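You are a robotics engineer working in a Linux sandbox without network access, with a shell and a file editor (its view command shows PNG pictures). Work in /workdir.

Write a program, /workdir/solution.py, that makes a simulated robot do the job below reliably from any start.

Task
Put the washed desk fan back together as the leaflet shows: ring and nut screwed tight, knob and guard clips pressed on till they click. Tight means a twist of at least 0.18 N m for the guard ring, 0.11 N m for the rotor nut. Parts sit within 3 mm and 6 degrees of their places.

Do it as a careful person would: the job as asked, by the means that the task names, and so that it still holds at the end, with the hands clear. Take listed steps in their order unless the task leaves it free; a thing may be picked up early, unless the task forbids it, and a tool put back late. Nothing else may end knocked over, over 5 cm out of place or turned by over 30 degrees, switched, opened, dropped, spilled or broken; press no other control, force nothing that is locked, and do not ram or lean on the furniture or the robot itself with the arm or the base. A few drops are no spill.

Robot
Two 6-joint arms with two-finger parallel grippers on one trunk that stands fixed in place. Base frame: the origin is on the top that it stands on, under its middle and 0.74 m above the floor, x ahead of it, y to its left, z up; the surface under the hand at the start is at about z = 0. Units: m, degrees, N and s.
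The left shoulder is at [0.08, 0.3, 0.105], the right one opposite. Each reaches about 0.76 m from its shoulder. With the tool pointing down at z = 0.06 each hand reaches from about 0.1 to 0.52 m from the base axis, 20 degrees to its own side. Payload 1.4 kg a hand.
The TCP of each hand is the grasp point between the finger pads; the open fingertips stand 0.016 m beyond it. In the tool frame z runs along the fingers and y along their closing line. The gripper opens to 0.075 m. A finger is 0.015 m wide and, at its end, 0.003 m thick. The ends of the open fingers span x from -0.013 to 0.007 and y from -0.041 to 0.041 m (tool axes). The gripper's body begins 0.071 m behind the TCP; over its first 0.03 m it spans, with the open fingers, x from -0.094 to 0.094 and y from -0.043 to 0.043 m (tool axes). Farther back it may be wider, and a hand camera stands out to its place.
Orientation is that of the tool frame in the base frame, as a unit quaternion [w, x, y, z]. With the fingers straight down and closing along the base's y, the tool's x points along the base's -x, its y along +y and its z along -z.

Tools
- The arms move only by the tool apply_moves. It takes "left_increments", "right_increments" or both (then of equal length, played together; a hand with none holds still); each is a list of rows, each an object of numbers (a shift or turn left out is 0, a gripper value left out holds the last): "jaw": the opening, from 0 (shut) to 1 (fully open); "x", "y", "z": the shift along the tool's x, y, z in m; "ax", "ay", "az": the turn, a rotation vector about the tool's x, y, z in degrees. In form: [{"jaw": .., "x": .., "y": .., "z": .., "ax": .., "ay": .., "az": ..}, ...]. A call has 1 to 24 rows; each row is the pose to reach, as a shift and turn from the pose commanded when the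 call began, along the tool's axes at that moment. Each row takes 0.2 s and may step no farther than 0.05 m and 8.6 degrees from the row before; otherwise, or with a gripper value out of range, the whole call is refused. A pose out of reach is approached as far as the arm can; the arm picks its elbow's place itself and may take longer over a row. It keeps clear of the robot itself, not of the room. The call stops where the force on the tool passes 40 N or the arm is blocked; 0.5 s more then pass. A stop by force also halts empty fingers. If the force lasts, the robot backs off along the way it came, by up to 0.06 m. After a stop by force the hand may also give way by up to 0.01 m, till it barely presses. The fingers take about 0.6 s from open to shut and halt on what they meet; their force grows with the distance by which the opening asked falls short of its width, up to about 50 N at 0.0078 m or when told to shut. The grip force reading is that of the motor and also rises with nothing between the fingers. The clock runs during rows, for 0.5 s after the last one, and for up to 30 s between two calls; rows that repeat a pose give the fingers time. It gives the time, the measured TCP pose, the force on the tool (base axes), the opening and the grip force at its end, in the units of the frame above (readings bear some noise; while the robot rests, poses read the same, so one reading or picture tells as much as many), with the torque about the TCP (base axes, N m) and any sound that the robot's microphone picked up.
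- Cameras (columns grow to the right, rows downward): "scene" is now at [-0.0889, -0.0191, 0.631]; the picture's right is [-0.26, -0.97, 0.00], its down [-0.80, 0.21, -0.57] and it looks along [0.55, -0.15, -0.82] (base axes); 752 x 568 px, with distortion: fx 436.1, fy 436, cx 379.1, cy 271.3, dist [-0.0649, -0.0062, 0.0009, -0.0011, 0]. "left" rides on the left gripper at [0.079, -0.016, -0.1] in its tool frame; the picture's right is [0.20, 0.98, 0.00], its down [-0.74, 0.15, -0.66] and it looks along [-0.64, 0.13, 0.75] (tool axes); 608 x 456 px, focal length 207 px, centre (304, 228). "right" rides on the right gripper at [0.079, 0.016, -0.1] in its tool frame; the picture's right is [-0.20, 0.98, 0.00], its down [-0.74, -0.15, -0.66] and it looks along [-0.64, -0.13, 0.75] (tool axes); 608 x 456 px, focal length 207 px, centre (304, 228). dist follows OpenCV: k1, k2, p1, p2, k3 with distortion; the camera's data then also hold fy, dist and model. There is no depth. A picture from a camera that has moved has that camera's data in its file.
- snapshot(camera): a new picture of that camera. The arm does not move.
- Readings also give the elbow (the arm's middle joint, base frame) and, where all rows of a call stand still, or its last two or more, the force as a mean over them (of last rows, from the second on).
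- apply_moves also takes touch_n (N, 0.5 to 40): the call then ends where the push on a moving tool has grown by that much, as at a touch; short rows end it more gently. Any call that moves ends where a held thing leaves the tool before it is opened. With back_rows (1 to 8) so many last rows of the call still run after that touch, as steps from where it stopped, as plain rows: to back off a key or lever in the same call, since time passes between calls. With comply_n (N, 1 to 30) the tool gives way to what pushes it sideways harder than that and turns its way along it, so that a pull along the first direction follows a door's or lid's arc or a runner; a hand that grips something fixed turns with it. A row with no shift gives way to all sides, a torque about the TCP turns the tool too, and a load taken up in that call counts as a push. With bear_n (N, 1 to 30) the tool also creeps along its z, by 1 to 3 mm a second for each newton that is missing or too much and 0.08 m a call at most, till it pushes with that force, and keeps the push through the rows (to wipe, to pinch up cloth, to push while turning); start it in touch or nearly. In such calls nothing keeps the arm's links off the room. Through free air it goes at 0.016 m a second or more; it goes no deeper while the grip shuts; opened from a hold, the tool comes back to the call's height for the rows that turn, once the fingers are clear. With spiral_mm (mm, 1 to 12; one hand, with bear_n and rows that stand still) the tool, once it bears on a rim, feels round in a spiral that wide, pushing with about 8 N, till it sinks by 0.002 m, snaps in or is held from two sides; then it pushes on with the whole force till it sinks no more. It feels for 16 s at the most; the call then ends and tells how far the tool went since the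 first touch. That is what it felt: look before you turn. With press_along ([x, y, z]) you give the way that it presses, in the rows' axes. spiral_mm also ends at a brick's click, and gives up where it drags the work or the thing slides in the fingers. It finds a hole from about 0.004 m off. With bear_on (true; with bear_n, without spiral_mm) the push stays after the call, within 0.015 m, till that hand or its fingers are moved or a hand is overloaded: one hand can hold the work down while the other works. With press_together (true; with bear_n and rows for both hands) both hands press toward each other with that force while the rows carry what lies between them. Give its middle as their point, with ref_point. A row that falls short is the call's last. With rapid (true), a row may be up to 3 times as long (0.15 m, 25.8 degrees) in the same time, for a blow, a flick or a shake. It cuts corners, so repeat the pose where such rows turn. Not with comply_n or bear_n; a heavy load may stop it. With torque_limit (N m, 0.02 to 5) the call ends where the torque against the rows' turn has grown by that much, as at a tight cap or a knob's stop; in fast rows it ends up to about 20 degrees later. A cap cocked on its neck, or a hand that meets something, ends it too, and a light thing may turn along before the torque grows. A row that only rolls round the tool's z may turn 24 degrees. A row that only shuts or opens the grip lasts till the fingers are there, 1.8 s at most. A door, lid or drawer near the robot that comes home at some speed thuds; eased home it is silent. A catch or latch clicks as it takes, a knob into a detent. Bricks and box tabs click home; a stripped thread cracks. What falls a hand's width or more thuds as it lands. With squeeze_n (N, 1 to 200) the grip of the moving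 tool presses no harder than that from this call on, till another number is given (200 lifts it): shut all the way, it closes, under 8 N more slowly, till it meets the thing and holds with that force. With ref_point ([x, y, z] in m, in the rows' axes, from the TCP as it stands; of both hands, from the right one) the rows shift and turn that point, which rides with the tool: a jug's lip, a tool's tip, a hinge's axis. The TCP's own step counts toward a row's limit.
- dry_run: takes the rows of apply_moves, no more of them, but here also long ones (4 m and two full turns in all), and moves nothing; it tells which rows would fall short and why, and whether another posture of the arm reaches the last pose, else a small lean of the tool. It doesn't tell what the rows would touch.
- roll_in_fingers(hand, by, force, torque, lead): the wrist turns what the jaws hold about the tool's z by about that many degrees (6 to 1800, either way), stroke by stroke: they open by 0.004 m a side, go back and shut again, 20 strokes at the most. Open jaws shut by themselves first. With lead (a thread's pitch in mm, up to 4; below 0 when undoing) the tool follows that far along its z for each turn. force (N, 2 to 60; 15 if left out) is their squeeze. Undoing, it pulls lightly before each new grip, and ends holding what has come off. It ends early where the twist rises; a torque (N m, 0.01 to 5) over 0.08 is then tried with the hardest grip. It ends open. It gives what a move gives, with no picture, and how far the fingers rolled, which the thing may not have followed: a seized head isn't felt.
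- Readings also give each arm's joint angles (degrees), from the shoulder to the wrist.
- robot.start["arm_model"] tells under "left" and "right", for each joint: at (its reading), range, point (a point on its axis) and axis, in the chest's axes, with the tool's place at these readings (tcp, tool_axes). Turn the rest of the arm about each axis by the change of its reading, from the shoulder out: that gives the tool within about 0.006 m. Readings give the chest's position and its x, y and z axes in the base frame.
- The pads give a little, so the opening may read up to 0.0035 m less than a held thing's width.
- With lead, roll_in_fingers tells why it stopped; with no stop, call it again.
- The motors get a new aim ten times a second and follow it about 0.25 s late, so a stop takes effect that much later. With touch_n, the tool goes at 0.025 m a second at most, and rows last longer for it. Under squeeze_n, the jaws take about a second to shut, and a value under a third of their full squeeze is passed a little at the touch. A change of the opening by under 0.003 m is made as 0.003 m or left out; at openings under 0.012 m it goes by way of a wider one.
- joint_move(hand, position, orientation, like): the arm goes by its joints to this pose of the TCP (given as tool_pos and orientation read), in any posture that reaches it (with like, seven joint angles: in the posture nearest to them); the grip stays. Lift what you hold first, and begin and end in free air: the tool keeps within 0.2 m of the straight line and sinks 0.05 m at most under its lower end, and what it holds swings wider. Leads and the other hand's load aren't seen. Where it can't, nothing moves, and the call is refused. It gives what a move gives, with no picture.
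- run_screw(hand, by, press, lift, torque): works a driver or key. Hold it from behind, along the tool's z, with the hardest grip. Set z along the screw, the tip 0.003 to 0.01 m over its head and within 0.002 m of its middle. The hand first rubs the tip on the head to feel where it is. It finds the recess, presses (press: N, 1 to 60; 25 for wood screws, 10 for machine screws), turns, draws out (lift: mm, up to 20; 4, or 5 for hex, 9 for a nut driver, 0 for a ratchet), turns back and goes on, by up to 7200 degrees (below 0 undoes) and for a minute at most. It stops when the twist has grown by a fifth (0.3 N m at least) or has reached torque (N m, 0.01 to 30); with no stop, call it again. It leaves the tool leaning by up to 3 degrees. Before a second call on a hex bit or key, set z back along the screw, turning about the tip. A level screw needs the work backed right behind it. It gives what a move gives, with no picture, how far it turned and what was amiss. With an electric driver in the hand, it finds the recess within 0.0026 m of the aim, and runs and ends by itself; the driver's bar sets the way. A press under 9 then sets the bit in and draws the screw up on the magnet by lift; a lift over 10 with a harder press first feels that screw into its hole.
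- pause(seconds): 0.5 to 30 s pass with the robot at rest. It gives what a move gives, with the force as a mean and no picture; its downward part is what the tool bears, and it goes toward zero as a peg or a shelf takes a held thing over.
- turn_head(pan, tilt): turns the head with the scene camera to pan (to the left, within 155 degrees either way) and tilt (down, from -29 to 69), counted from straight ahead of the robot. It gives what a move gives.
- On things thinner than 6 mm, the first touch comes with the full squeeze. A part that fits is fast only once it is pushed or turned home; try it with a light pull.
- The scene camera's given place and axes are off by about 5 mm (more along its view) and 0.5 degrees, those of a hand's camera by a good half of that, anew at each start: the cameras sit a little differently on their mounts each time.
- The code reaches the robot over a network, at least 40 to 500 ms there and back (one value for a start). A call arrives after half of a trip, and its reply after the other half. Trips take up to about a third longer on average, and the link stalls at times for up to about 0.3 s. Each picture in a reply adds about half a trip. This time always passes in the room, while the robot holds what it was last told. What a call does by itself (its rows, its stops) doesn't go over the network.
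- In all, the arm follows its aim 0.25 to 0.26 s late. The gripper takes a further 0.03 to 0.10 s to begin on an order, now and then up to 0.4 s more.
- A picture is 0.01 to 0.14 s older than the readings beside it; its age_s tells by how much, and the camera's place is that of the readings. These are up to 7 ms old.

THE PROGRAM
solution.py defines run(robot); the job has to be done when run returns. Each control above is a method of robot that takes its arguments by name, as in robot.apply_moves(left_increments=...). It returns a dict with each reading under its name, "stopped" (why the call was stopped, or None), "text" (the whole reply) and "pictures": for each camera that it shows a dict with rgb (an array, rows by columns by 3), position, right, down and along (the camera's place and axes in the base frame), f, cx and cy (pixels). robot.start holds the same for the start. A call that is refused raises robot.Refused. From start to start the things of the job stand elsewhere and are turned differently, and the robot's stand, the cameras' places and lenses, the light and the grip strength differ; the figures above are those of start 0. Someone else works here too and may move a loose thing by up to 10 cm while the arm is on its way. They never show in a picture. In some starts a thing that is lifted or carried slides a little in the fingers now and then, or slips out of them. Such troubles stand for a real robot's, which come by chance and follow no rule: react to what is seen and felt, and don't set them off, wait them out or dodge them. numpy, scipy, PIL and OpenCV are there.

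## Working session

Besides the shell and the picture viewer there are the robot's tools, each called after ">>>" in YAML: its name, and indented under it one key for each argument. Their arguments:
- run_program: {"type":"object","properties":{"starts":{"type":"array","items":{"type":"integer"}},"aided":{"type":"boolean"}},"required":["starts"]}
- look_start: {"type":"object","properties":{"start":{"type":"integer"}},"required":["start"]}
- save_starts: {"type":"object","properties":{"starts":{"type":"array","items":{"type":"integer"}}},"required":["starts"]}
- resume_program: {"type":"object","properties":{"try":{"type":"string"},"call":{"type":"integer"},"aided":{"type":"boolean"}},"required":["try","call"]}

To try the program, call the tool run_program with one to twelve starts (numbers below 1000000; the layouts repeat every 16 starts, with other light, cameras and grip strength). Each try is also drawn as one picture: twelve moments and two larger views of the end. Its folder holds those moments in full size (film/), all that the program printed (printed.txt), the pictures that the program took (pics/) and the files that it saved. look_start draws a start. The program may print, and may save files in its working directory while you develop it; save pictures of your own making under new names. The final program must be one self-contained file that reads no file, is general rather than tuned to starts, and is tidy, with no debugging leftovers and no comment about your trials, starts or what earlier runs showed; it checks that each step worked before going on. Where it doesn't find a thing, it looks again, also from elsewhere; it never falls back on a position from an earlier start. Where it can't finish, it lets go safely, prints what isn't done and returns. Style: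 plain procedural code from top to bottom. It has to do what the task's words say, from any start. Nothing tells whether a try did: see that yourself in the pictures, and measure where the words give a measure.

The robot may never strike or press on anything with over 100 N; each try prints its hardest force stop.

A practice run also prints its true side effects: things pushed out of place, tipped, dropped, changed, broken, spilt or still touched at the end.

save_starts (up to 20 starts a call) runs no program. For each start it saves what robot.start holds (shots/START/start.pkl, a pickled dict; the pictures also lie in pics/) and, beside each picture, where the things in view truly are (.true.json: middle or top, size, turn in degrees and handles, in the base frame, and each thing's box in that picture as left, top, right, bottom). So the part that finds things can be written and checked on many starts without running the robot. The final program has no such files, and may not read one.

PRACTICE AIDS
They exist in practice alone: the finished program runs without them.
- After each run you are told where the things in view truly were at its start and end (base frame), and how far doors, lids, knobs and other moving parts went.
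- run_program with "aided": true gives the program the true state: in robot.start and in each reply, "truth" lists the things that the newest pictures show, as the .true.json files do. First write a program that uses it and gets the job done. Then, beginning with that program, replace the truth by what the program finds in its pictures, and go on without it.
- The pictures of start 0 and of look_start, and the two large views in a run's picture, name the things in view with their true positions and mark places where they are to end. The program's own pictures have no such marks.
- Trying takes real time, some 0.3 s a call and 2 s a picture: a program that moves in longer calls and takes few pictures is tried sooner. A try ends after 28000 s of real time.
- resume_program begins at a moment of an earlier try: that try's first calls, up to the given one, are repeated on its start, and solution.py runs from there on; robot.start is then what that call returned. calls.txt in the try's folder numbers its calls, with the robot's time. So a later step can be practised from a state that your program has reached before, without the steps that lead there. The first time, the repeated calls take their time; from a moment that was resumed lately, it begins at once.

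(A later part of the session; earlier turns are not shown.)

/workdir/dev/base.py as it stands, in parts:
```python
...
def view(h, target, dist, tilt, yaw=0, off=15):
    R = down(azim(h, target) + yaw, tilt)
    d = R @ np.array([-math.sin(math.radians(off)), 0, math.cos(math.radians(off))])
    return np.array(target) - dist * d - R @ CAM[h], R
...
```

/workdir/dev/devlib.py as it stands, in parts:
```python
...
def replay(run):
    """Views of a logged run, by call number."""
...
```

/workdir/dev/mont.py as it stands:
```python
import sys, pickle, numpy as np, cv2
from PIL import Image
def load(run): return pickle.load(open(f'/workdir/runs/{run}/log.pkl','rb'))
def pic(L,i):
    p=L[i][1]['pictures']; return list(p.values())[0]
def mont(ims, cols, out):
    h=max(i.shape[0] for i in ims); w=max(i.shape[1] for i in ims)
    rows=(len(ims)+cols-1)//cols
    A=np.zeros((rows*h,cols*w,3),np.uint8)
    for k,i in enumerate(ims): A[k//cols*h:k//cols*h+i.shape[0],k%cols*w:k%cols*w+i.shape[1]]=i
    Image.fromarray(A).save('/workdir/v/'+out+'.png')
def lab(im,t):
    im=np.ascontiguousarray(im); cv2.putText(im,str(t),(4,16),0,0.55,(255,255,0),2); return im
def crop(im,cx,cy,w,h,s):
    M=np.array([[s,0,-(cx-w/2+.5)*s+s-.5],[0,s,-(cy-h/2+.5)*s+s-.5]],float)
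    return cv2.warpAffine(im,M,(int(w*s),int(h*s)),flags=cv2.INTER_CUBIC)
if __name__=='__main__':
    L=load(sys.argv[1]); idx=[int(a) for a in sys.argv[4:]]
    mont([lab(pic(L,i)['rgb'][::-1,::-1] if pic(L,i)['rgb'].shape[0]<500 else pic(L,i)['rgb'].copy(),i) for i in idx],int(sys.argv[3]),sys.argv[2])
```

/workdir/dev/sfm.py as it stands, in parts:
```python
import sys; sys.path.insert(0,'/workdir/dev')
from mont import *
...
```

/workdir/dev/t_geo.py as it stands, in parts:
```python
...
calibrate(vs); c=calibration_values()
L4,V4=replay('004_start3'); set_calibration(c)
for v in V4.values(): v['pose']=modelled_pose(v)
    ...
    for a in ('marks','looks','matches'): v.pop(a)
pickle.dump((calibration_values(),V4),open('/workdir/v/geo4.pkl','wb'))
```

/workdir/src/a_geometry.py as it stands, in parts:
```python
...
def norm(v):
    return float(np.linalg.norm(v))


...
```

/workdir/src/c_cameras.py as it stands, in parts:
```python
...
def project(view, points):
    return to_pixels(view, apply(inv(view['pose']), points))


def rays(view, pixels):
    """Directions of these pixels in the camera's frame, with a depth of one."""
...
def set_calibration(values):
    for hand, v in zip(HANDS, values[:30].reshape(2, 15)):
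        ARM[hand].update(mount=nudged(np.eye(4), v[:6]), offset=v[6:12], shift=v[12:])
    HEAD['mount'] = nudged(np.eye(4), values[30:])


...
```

View /workdir/v/a.png

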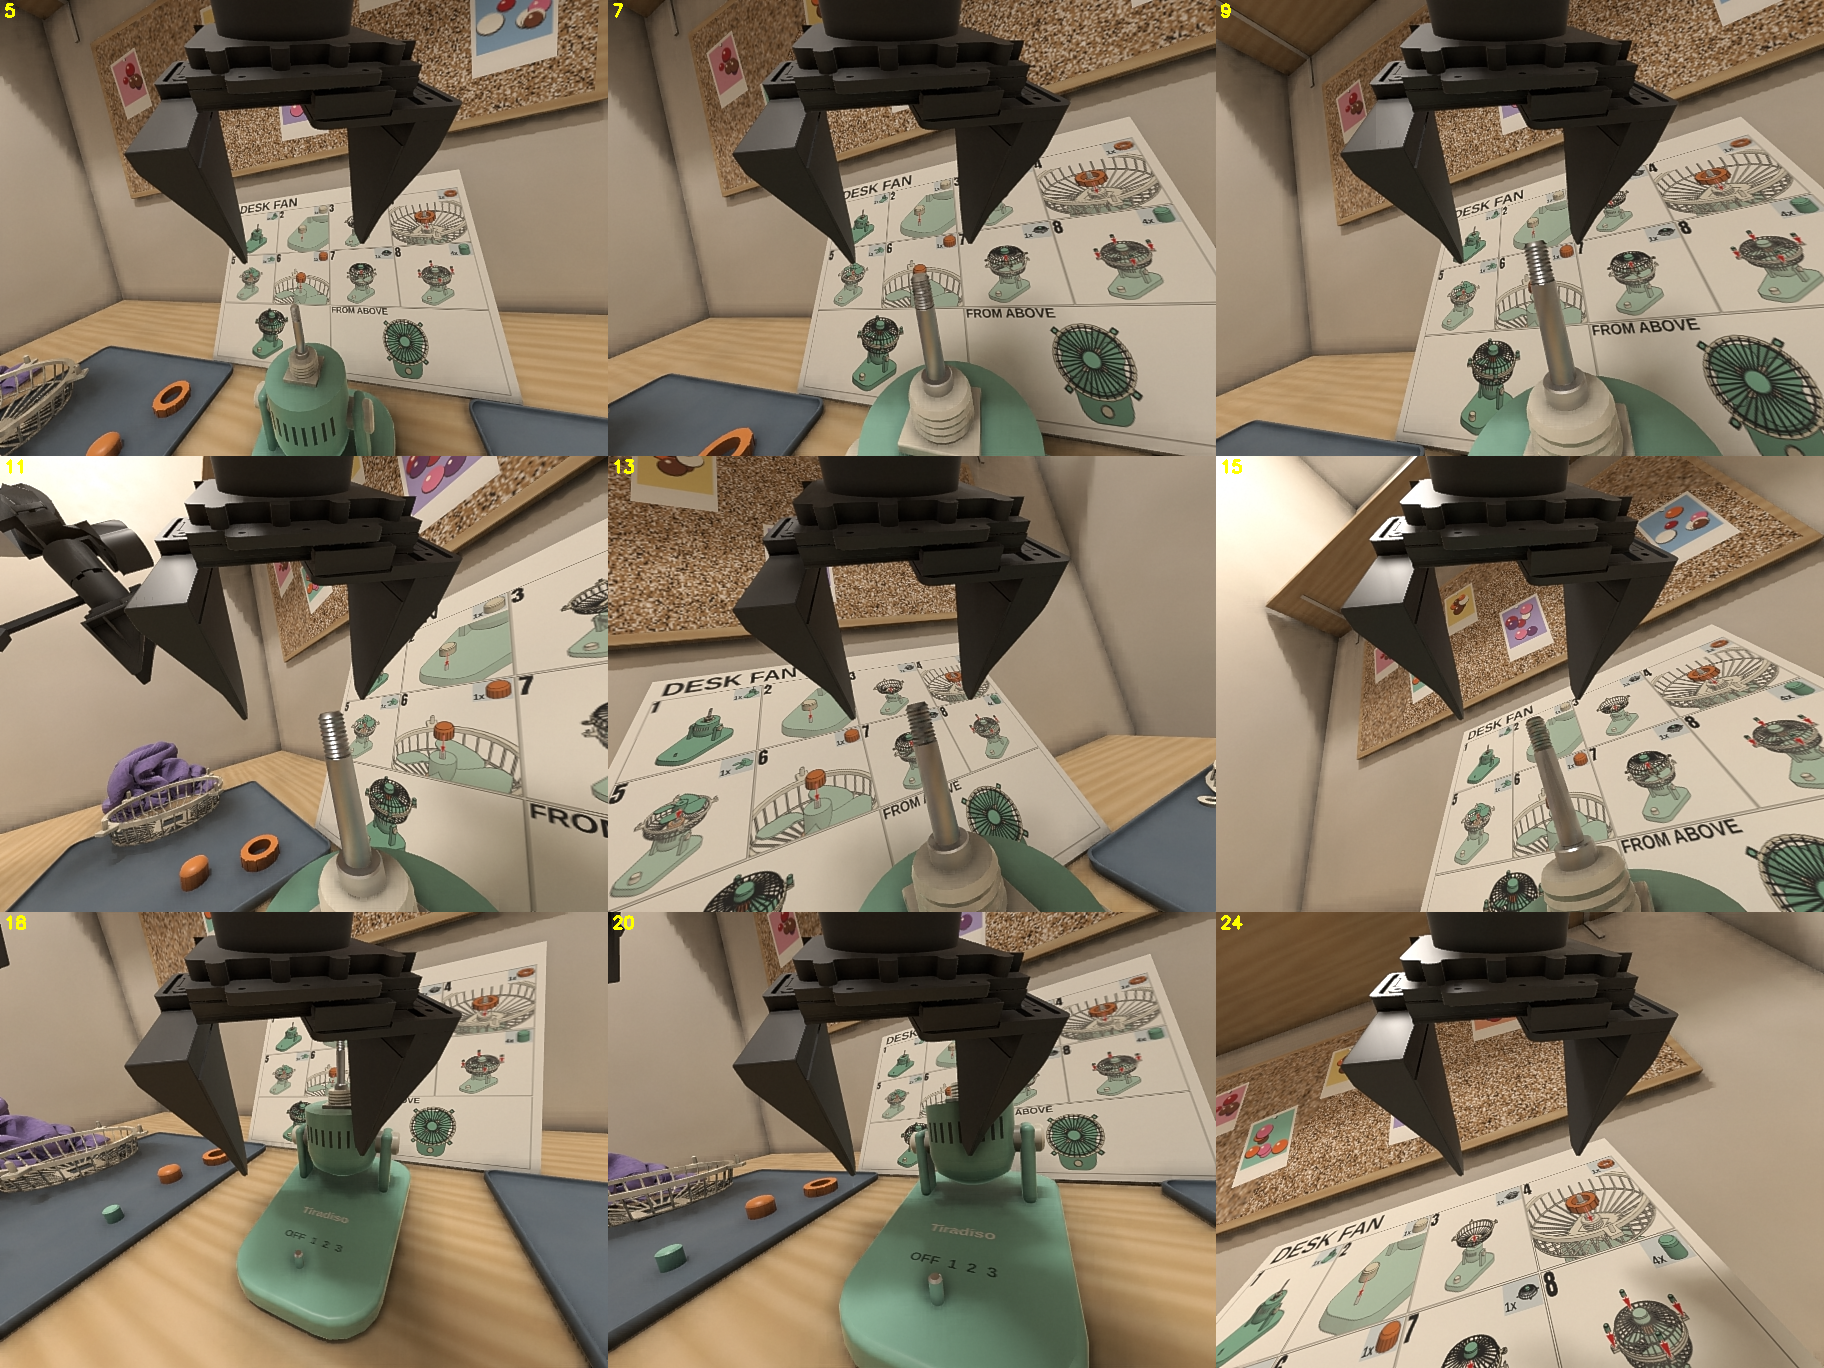

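View /workdir/v/b.png

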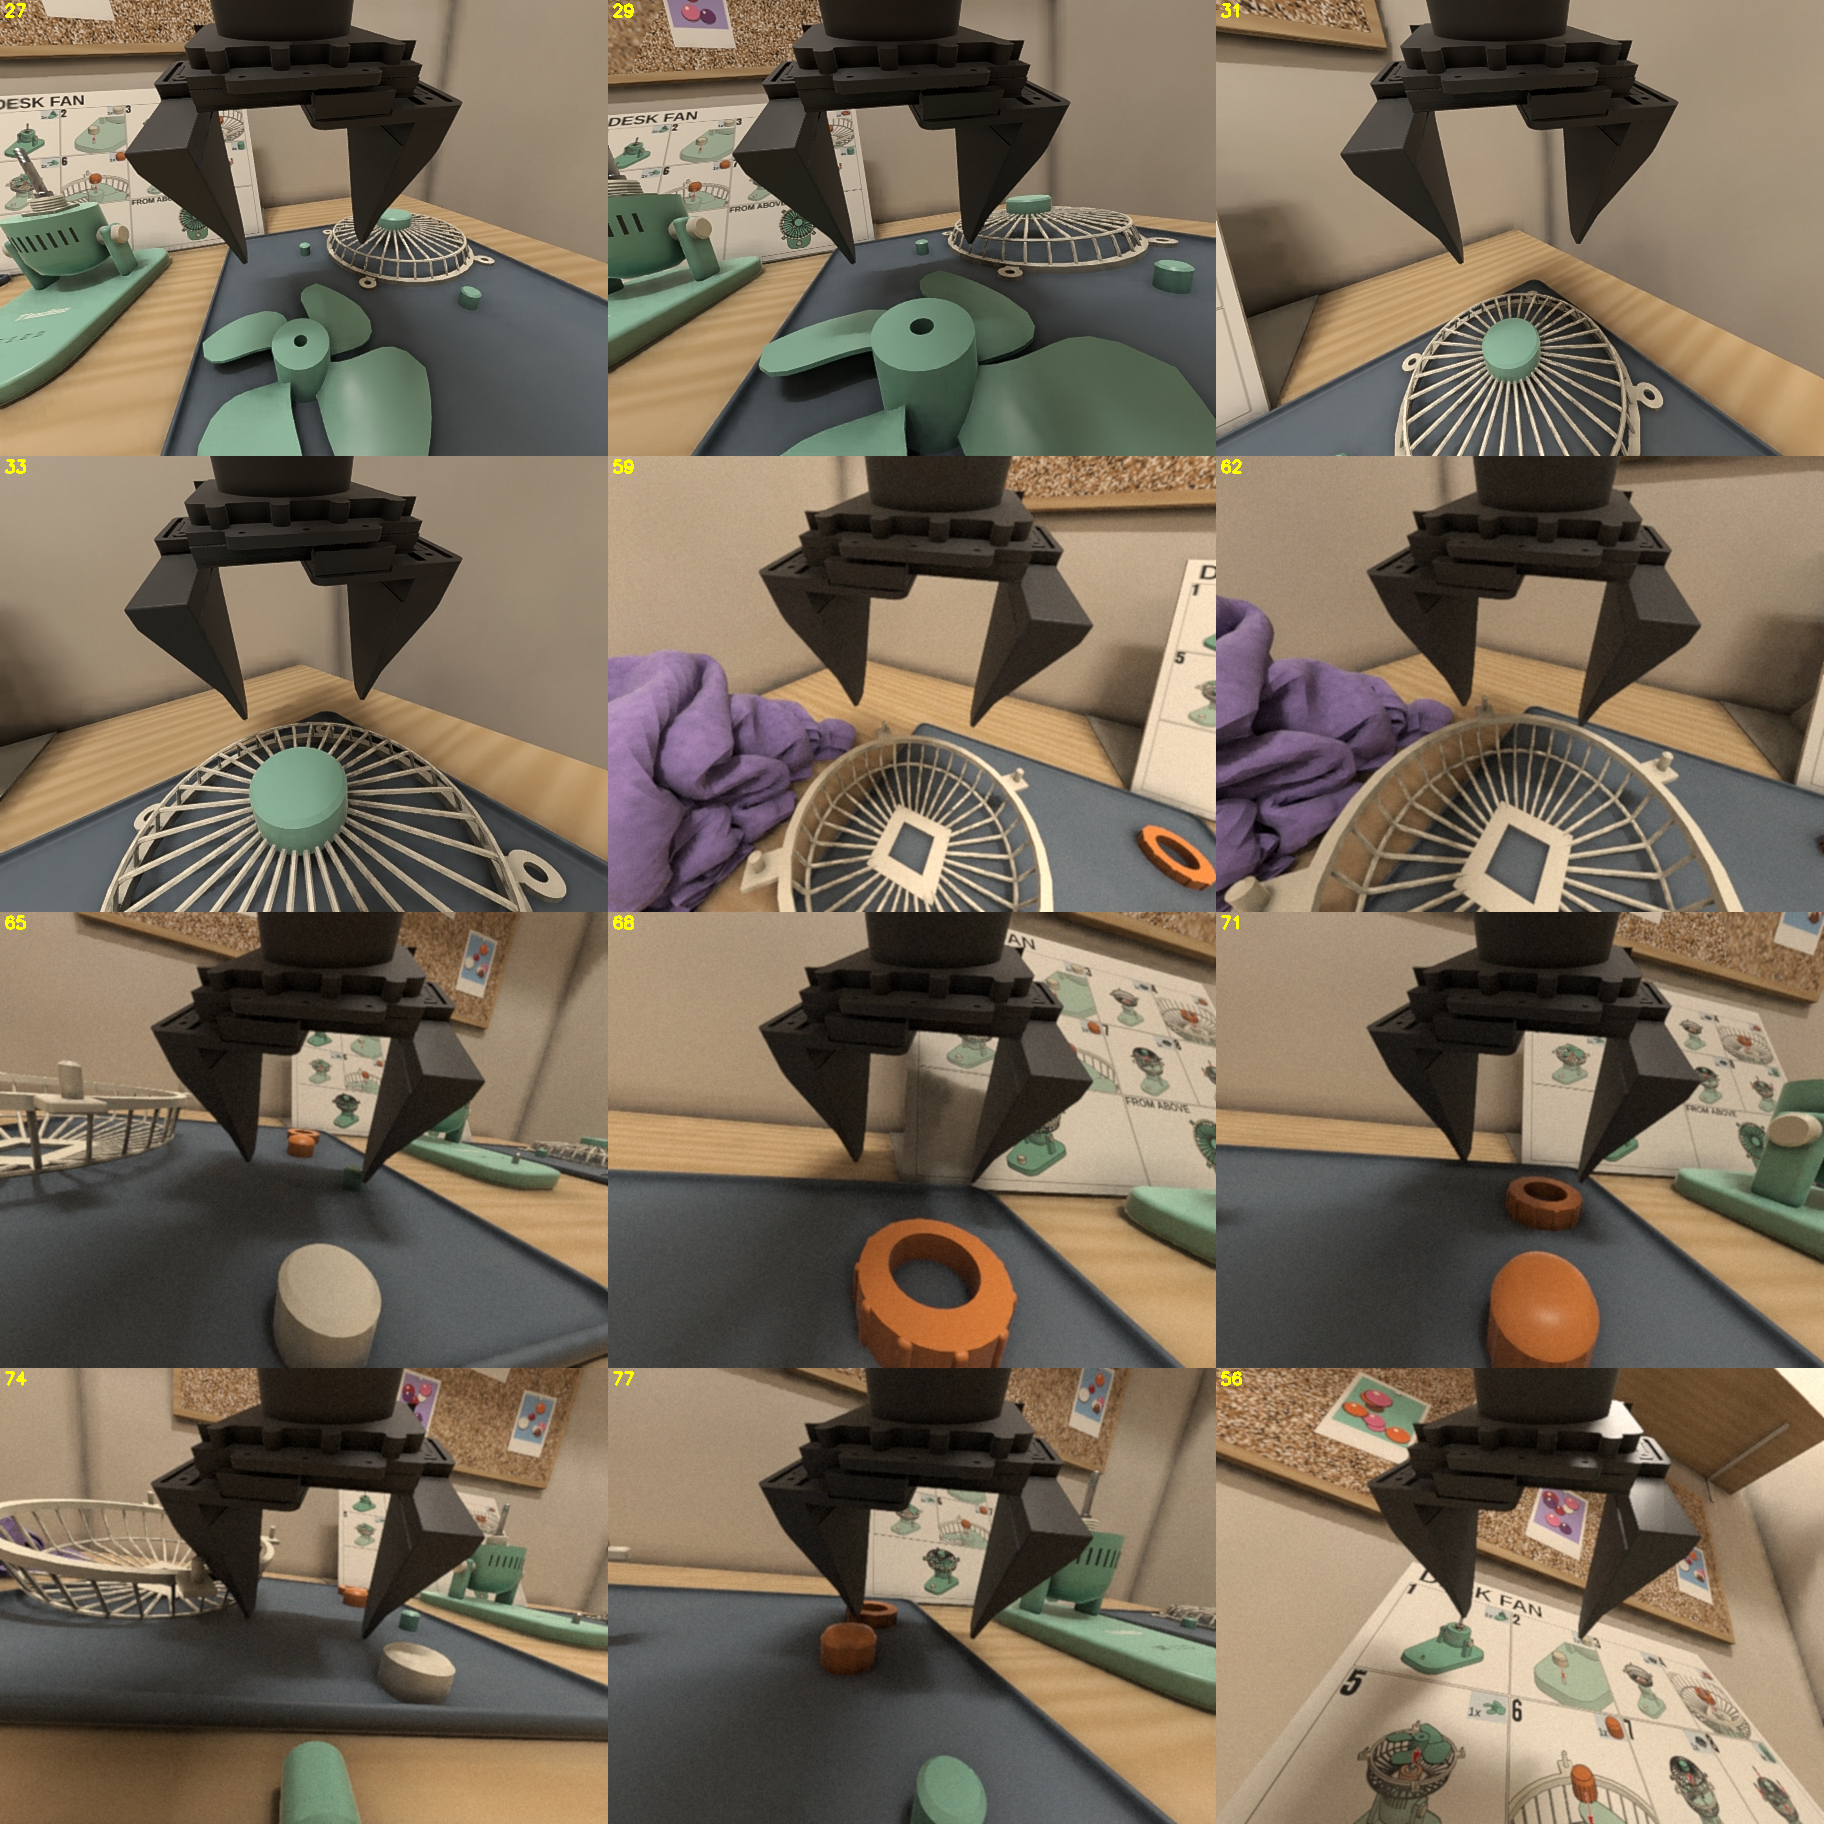

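View /workdir/start0/pics/000_scene.png

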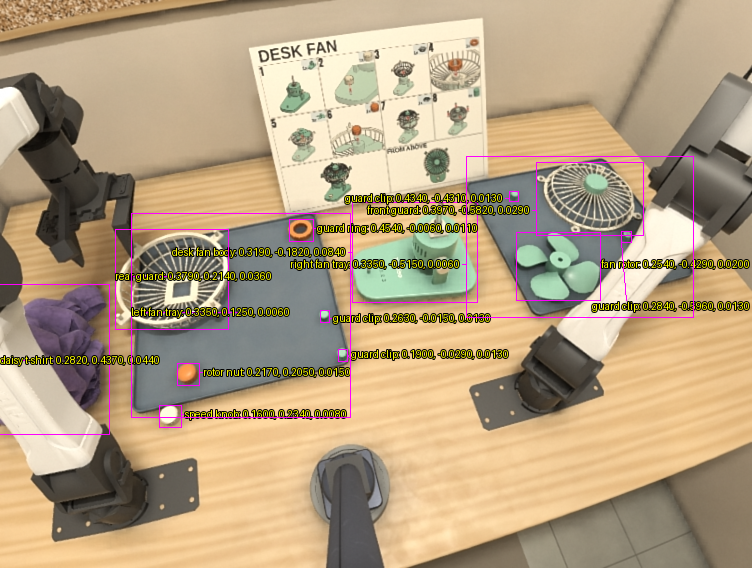

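```bash
cd /workdir && cat > dev/geo.py <<'EOF'
import sys; sys.path.insert(0,'/workdir/dev')
from devlib import *
import mont
L,_V=replay('004_start3')
vals,V=pickle.load(open('/workdir/v/geo4.pkl','rb'))
set_calibration(vals)
def rect(view, origin, ex, ey, w, h, s):
    """picture resampled on a plane (mm grid), s px per mm"""
    u,v=np.meshgrid((np.arange(int(w*s))/s-w/2)*MM,(h/2-np.arange(int(h*s))/s)*MM)
    P=np.array(origin)+u[...,None]*np.array(ex)+v[...,None]*np.array(ey)
    px=project(view,P).astype(np.float32)
    return cv2.remap(view['rgb'],px[...,0],px[...,1],cv2.INTER_CUBIC)
def grid(im,w,h,s,u0=0,v0=0,step=10):
    im=im.copy(); o=im.copy()
    for k in range(-400,401,step):
        x=int(round((k-u0+w/2)*s)); y=int(round((h/2-(k-v0))*s))
        if 0<=x<im.shape[1]: cv2.line(o,(x,0),(x,im.shape[0]),(0,0,255),1); cv2.putText(im,str(k),(x+1,im.shape[0]-4),0,0.35,(255,255,0),1)
        if 0<=y<im.shape[0]: cv2.line(o,(0,y),(im.shape[1],y),(0,0,255),1); cv2.putText(im,str(k),(1,y-2),0,0.35,(255,255,0),1)
    return cv2.addWeighted(im,0.75,o,0.25,0)
def side(view, c, w, h, s, step=10):
    c=np.array(c,float); d=c-view['pose'][:3,3]; d[2]=0; d/=norm(d)
    ex=np.cross(d,UP)
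    return mont.lab(grid(rect(view,c,ex,UP,w,h,s),w,h,s,0,c[2]*1000,step),view.get('i',''))
def top(view,c,yaw,w,h,s,step=10):
    R=rot(UP*yaw)
    return mont.lab(grid(rect(view,c,R[:,0],R[:,1],w,h,s),w,h,s,0,0,step),view.get('i',''))
def tri(obs):
    A=np.zeros((3,3)); b=np.zeros(3)
    for v,px in obs:
        d=(rays(v,px)@v['pose'][:3,:3].T)[0]; d/=norm(d); M=np.eye(3)-np.outer(d,d); A+=M; b+=M@v['pose'][:3,3]
    return np.linalg.solve(A,b)
EOF
cat > /tmp/t.py <<'EOF'
exec(open('/workdir/dev/geo.py').read())
print(sorted(V))
for t in V[5]['truth']: print(t)
ims=[side(V[i],(0.457,-0.052,0.135),70,90,8,5) for i in (5,7,9,11,13,15)]
mont.mont(ims,3,'a')
EOF
python /tmp/t.py
```

```text
[5, 7, 9, 11, 13, 15, 18, 20, 24, 27, 29, 31, 33, 37, 39, 41, 43, 45, 47, 50, 52, 56, 59, 62, 65, 68, 71, 74, 77, 80]
{'name': 'desk fan body', 'centre': [0.422, -0.052, 0.084], 'size': [0.141, 0.208, 0.168], 'yaw': -90.0, 'tilt': 0, 'foot_top_z': [0.0, 0.168]}
{'name': 'rear guard', 'centre': [0.376, 0.378, 0.036], 'size': [0.178, 0.178, 0.062], 'yaw': -179.0, 'tilt': 0, 'foot_top_z': [0.005, 0.067]}
{'name': 'fan rotor', 'centre': [0.304, -0.279, 0.02], 'size': [0.146, 0.146, 0.03], 'yaw': -55.0, 'tilt': 0, 'foot_top_z': [0.005, 0.035]}
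{'name': 'front guard', 'centre': [0.447, -0.432, 0.029], 'size': [0.178, 0.178, 0.048], 'yaw': -90.0, 'tilt': 0, 'foot_top_z': [0.005, 0.053]}
{'name': 'speed knob', 'centre': [0.245, 0.217, 0.013], 'size': [0.026, 0.026, 0.016], 'yaw': -8.0, 'tilt': 0, 'foot_top_z': [0.005, 0.021]}
{'name': 'guard ring', 'centre': [0.475, 0.165, 0.011], 'size': [0.042, 0.042, 0.012], 'yaw': -90.0, 'tilt': 0, 'foot_top_z': [0.005, 0.017]}
{'name': 'rotor nut', 'centre': [0.407, 0.185, 0.015], 'size': [0.028, 0.028, 0.02], 'yaw': -52.0, 'tilt': 0, 'foot_top_z': [0.005, 0.025]}
{'name': 'guard clip', 'centre': [0.202, 0.264, 0.007], 'size': [0.014, 0.014, 0.015], 'yaw': 85.0, 'tilt': 87, 'foot_top_z': [-0.003, 0.018]}
{'name': 'guard clip', 'centre': [0.329, 0.165, 0.013], 'size': [0.014, 0.014, 0.015], 'yaw': 155.0, 'tilt': 0, 'foot_top_z': [0.005, 0.02]}
{'name': 'guard clip', 'centre': [0.464, -0.311, 0.013], 'size': [0.014, 0.014, 0.015], 'yaw': 121.0, 'tilt': 0, 'foot_top_z': [0.005, 0.02]}
{'name': 'guard clip', 'centre': [0.327, -0.431, 0.013], 'size': [0.014, 0.014, 0.015], 'yaw': -129.0, 'tilt': 0, 'foot_top_z': [0.005, 0.02]}
{'name': 'desk fan leaflet', 'centre': [0.647, -0.045, 0.133], 'size': [0.42, 0.193, 0.265], 'yaw': -90.0, 'tilt': 0, 'foot_top_z': [0.0, 0.265]}
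{'name': 'left fan tray', 'centre': [0.385, 0.275, 0.006], 'size': [0.33, 0.32, 0.011], 'yaw': -90.0, 'tilt': 0, 'foot_top_z': [0.0, 0.011]}
{'name': 'right fan tray', 'centre': [0.385, -0.365, 0.006], 'size': [0.33, 0.32, 0.011], 'yaw': -90.0, 'tilt': 0, 'foot_top_z': [0.0, 0.011]}
{'name': 'daisy t-shirt', 'centre': [0.332, 0.587, 0.044], 'corners': [[0.257, 0.65, 0.061], [0.261, 0.497, 0.003], [0.48, 0.522, 0.007], [0.433, 0.671, 0.002]], 'top_z': 0.144, 'own_corners': [[0.34, 0.493, 0.003], [0.314, 0.597, 0.002], [0.461, 0.506, 0.012], [0.273, 0.518, 0.001]], 'lies_open': 0.12, 'neck': [0.364, 0.697, 0.005]}
```

View /workdir/v/a.png

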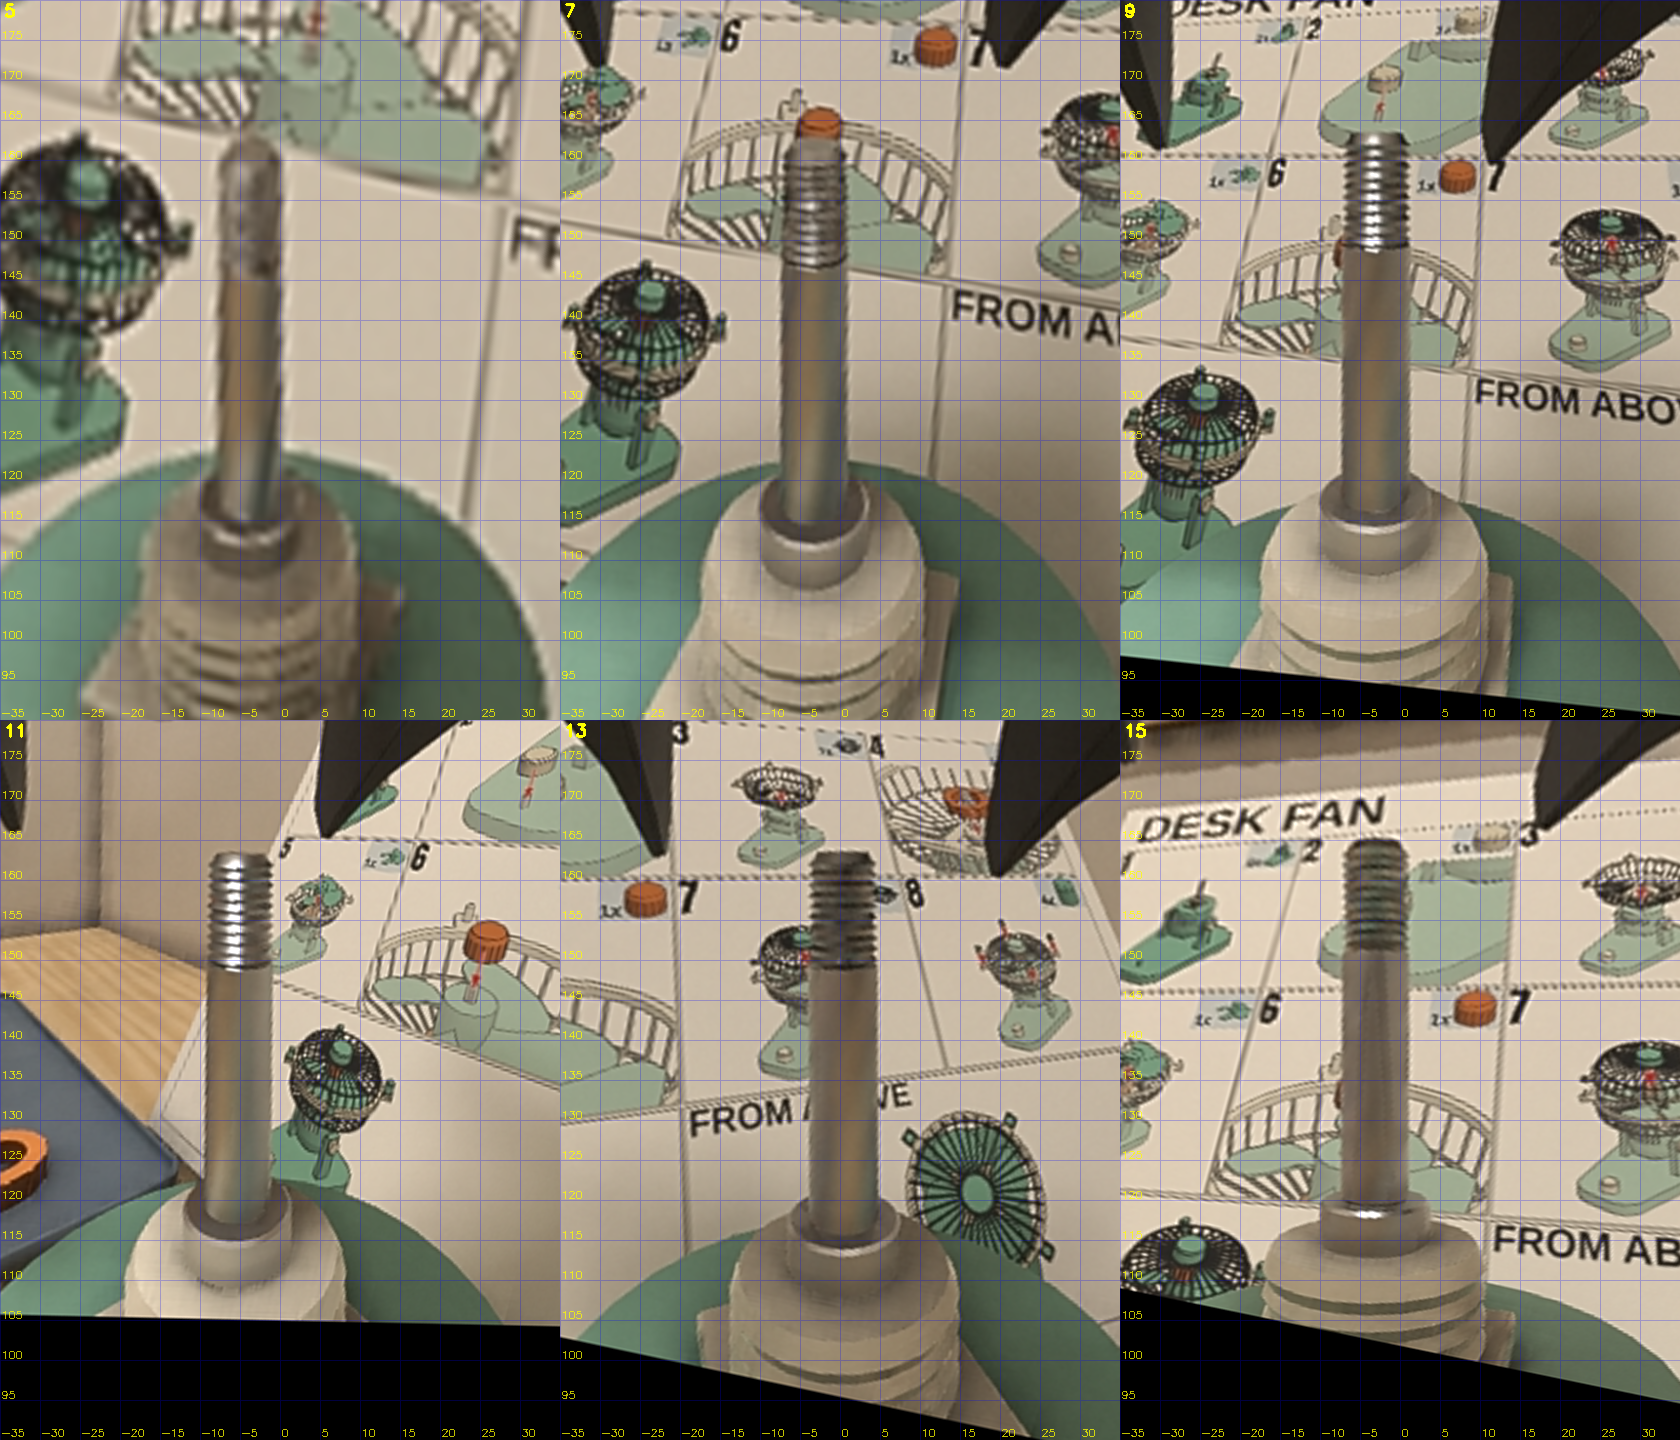

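```bash
cd /workdir && cat > /tmp/t.py <<'EOF'
exec(open('/workdir/dev/geo.py').read())
c=np.array([0.457,-0.052,0.135])
A=[];b=[]
for i,u in ((5,-3.8),(7,-3.2),(9,-3.0),(11,-5.2),(13,0.4),(15,-2.8)):
    o=V[i]['pose'][:3,3]; d=c-o; d[2]=0; d/=norm(d); ex=np.cross(d,UP); p=c+ex*u*MM; d=p-o; d[2]=0; d/=norm(d); n=np.cross(d,UP)[:2]
    A.append(n); b.append(n@p[:2])
ax=np.linalg.lstsq(np.array(A),np.array(b),rcond=None)[0]; print(ax*1000,(np.array(A)@ax-b)*1000)
ims=[side(V[i],(*ax,0.13),70,90,8,5) for i in (9,15,18)]
ims+=[top(V[i],(*ax,z),0,70,90,8,5) for i,z in ((5,0.100),(7,0.100),(5,0.095))]
mont.mont(ims,3,'a')
ims=[V[i]['rgb'][::-1,::-1] for i in (37,39,41,43,45,47)]
mont.mont(ims,3,'b')
EOF
python /tmp/t.py
```

```text
[451.65 -50.54] [ 0.14 -0.    0.06 -0.02  0.01 -0.19]
```

View /workdir/v/a.png

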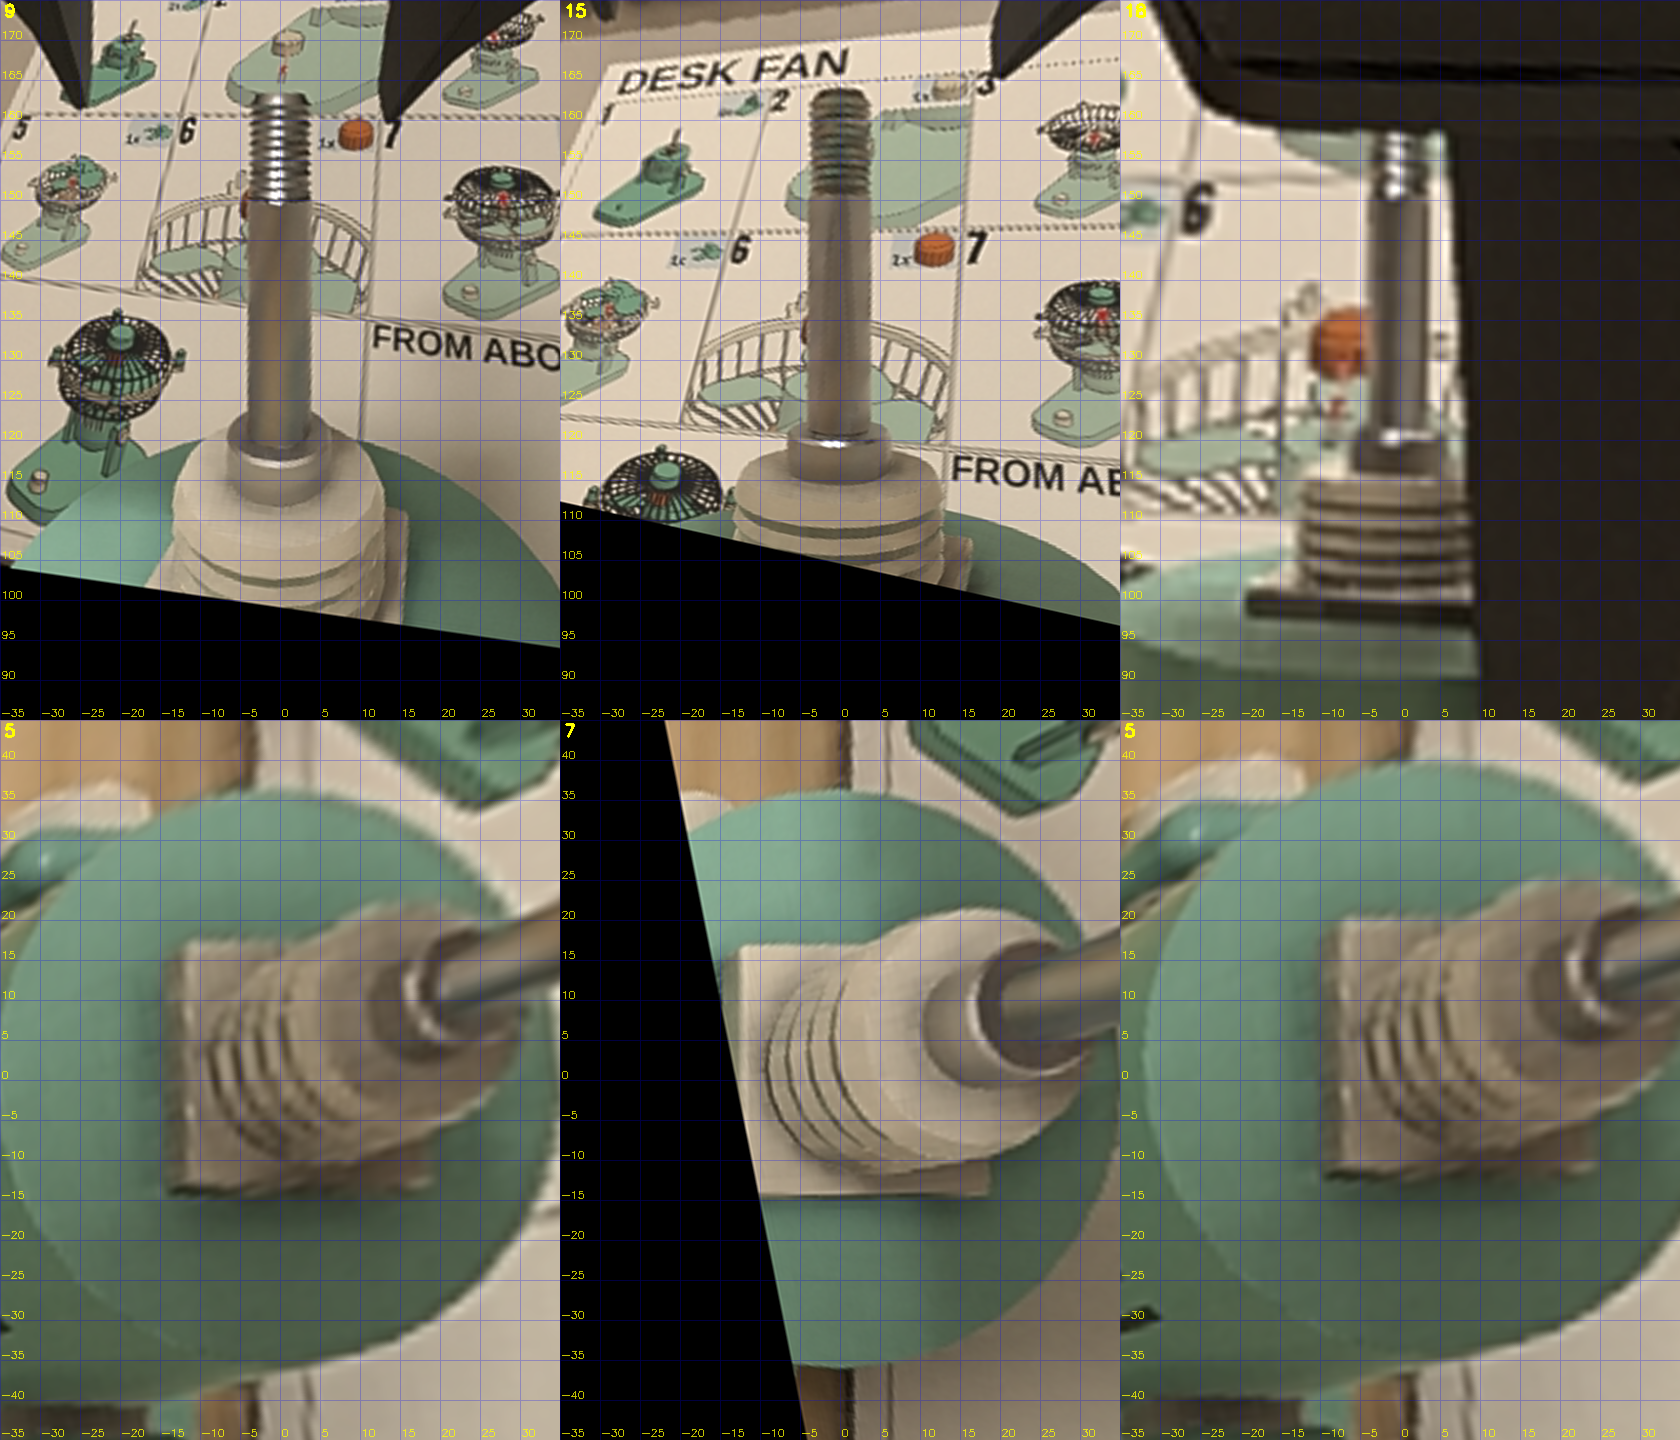

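```bash
cd /workdir && cat > /tmp/t.py <<'EOF'
exec(open('/workdir/dev/geo.py').read())
for i in (59,62,65,74): print(i,[t for t in V[i]['truth'] if 'rear' in t['name']], V[i]['pose'][:3,3])
ims=[top(V[i],(0.376,0.378,z),np.radians(-179),220,220,3.8,10) for i,z in ((59,0.008),(59,0.05),(62,0.008),(62,0.05))]
mont.mont(ims,2,'a')
EOF
python /tmp/t.py
```

```text
59 [{'name': 'rear guard', 'centre': [0.376, 0.378, 0.036], 'size': [0.178, 0.178, 0.062], 'yaw': -179.0, 'tilt': 0, 'foot_top_z': [0.005, 0.067]}] [0.27 0.35 0.21]
62 [{'name': 'rear guard', 'centre': [0.376, 0.378, 0.036], 'size': [0.178, 0.178, 0.062], 'yaw': -179.0, 'tilt': 0, 'foot_top_z': [0.005, 0.067]}] [0.31 0.36 0.16]
65 [{'name': 'rear guard', 'centre': [0.376, 0.378, 0.036], 'size': [0.178, 0.178, 0.062], 'yaw': -179.0, 'tilt': 0, 'foot_top_z': [0.005, 0.067]}] [0.2  0.24 0.06]
74 [{'name': 'rear guard', 'centre': [0.367, 0.376, 0.046], 'size': [0.178, 0.178, 0.062], 'yaw': 169.0, 'tilt': 17, 'foot_top_z': [-0.019, 0.11]}] [0.16 0.28 0.05]
```

View /workdir/v/a.png

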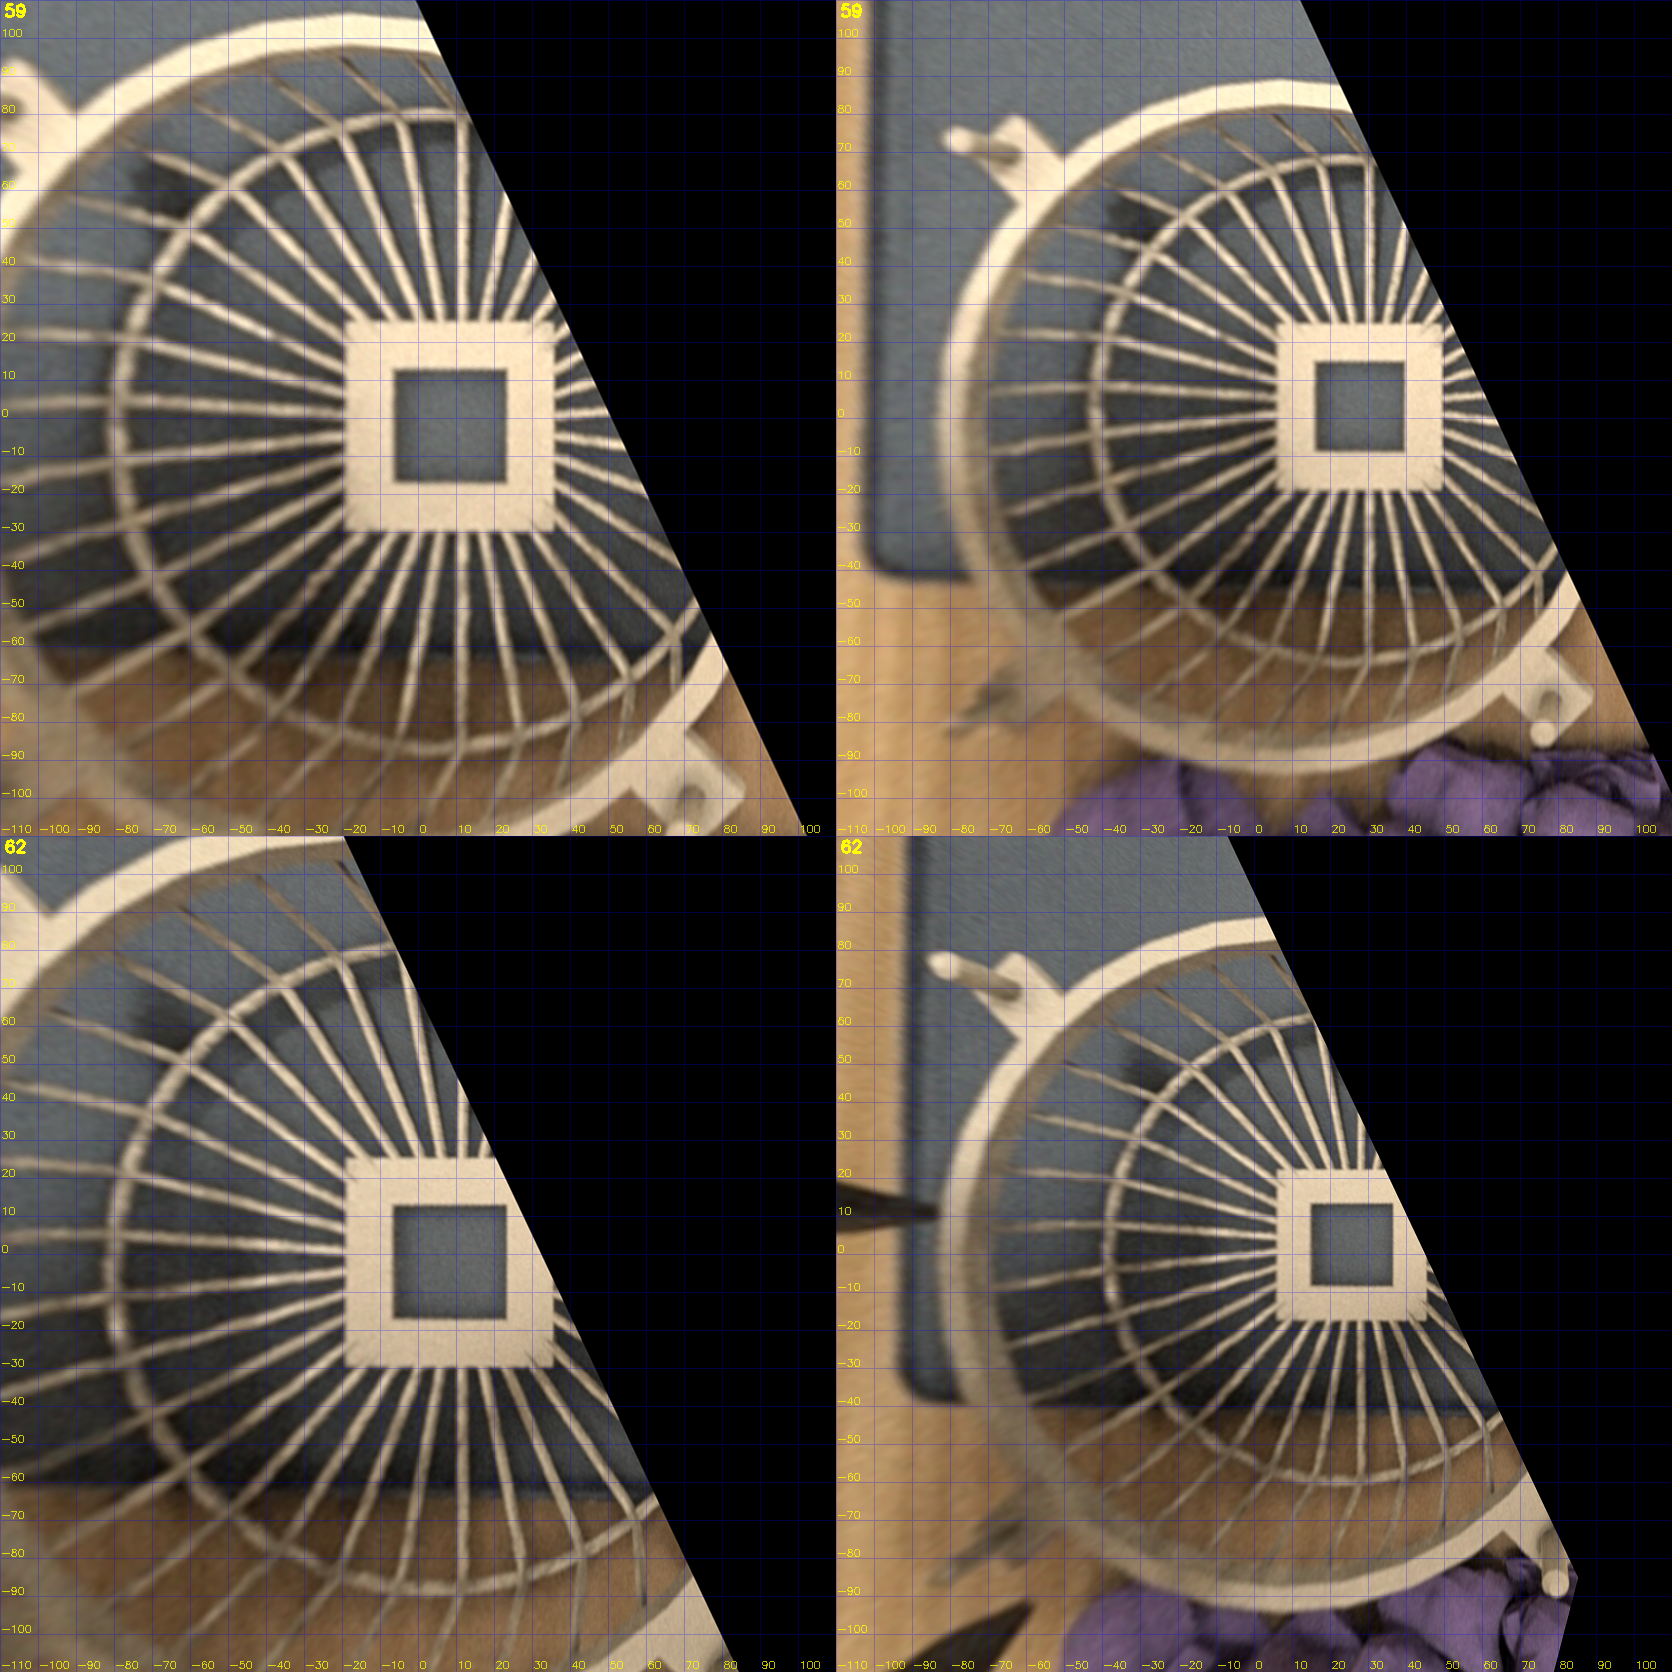

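```bash
cd /workdir && cat > /tmp/t.py <<'EOF'
exec(open('/workdir/dev/geo.py').read())
ims=[top(V[i],(0.441,-0.431,z),np.radians(-90),230,230,3.6,10) for i,z in ((31,0.008),(27,0.008))]
ims+=[top(V[i],(0.298,-0.278,z),np.radians(-55),160,160,5.2,10) for i,z in ((27,0.035),(29,0.035))]
mont.mont(ims,2,'a')
ims=[side(V[29],(0.441,-0.431,0.03),230,70,7,10), side(V[65],(0.368,0.380,0.04),230,90,7,10),side(V[27],(0.441,-0.431,0.03),230,90,7,10)]
mont.mont(ims,1,'b')
EOF
python /tmp/t.py
```

```text
(no output)
```

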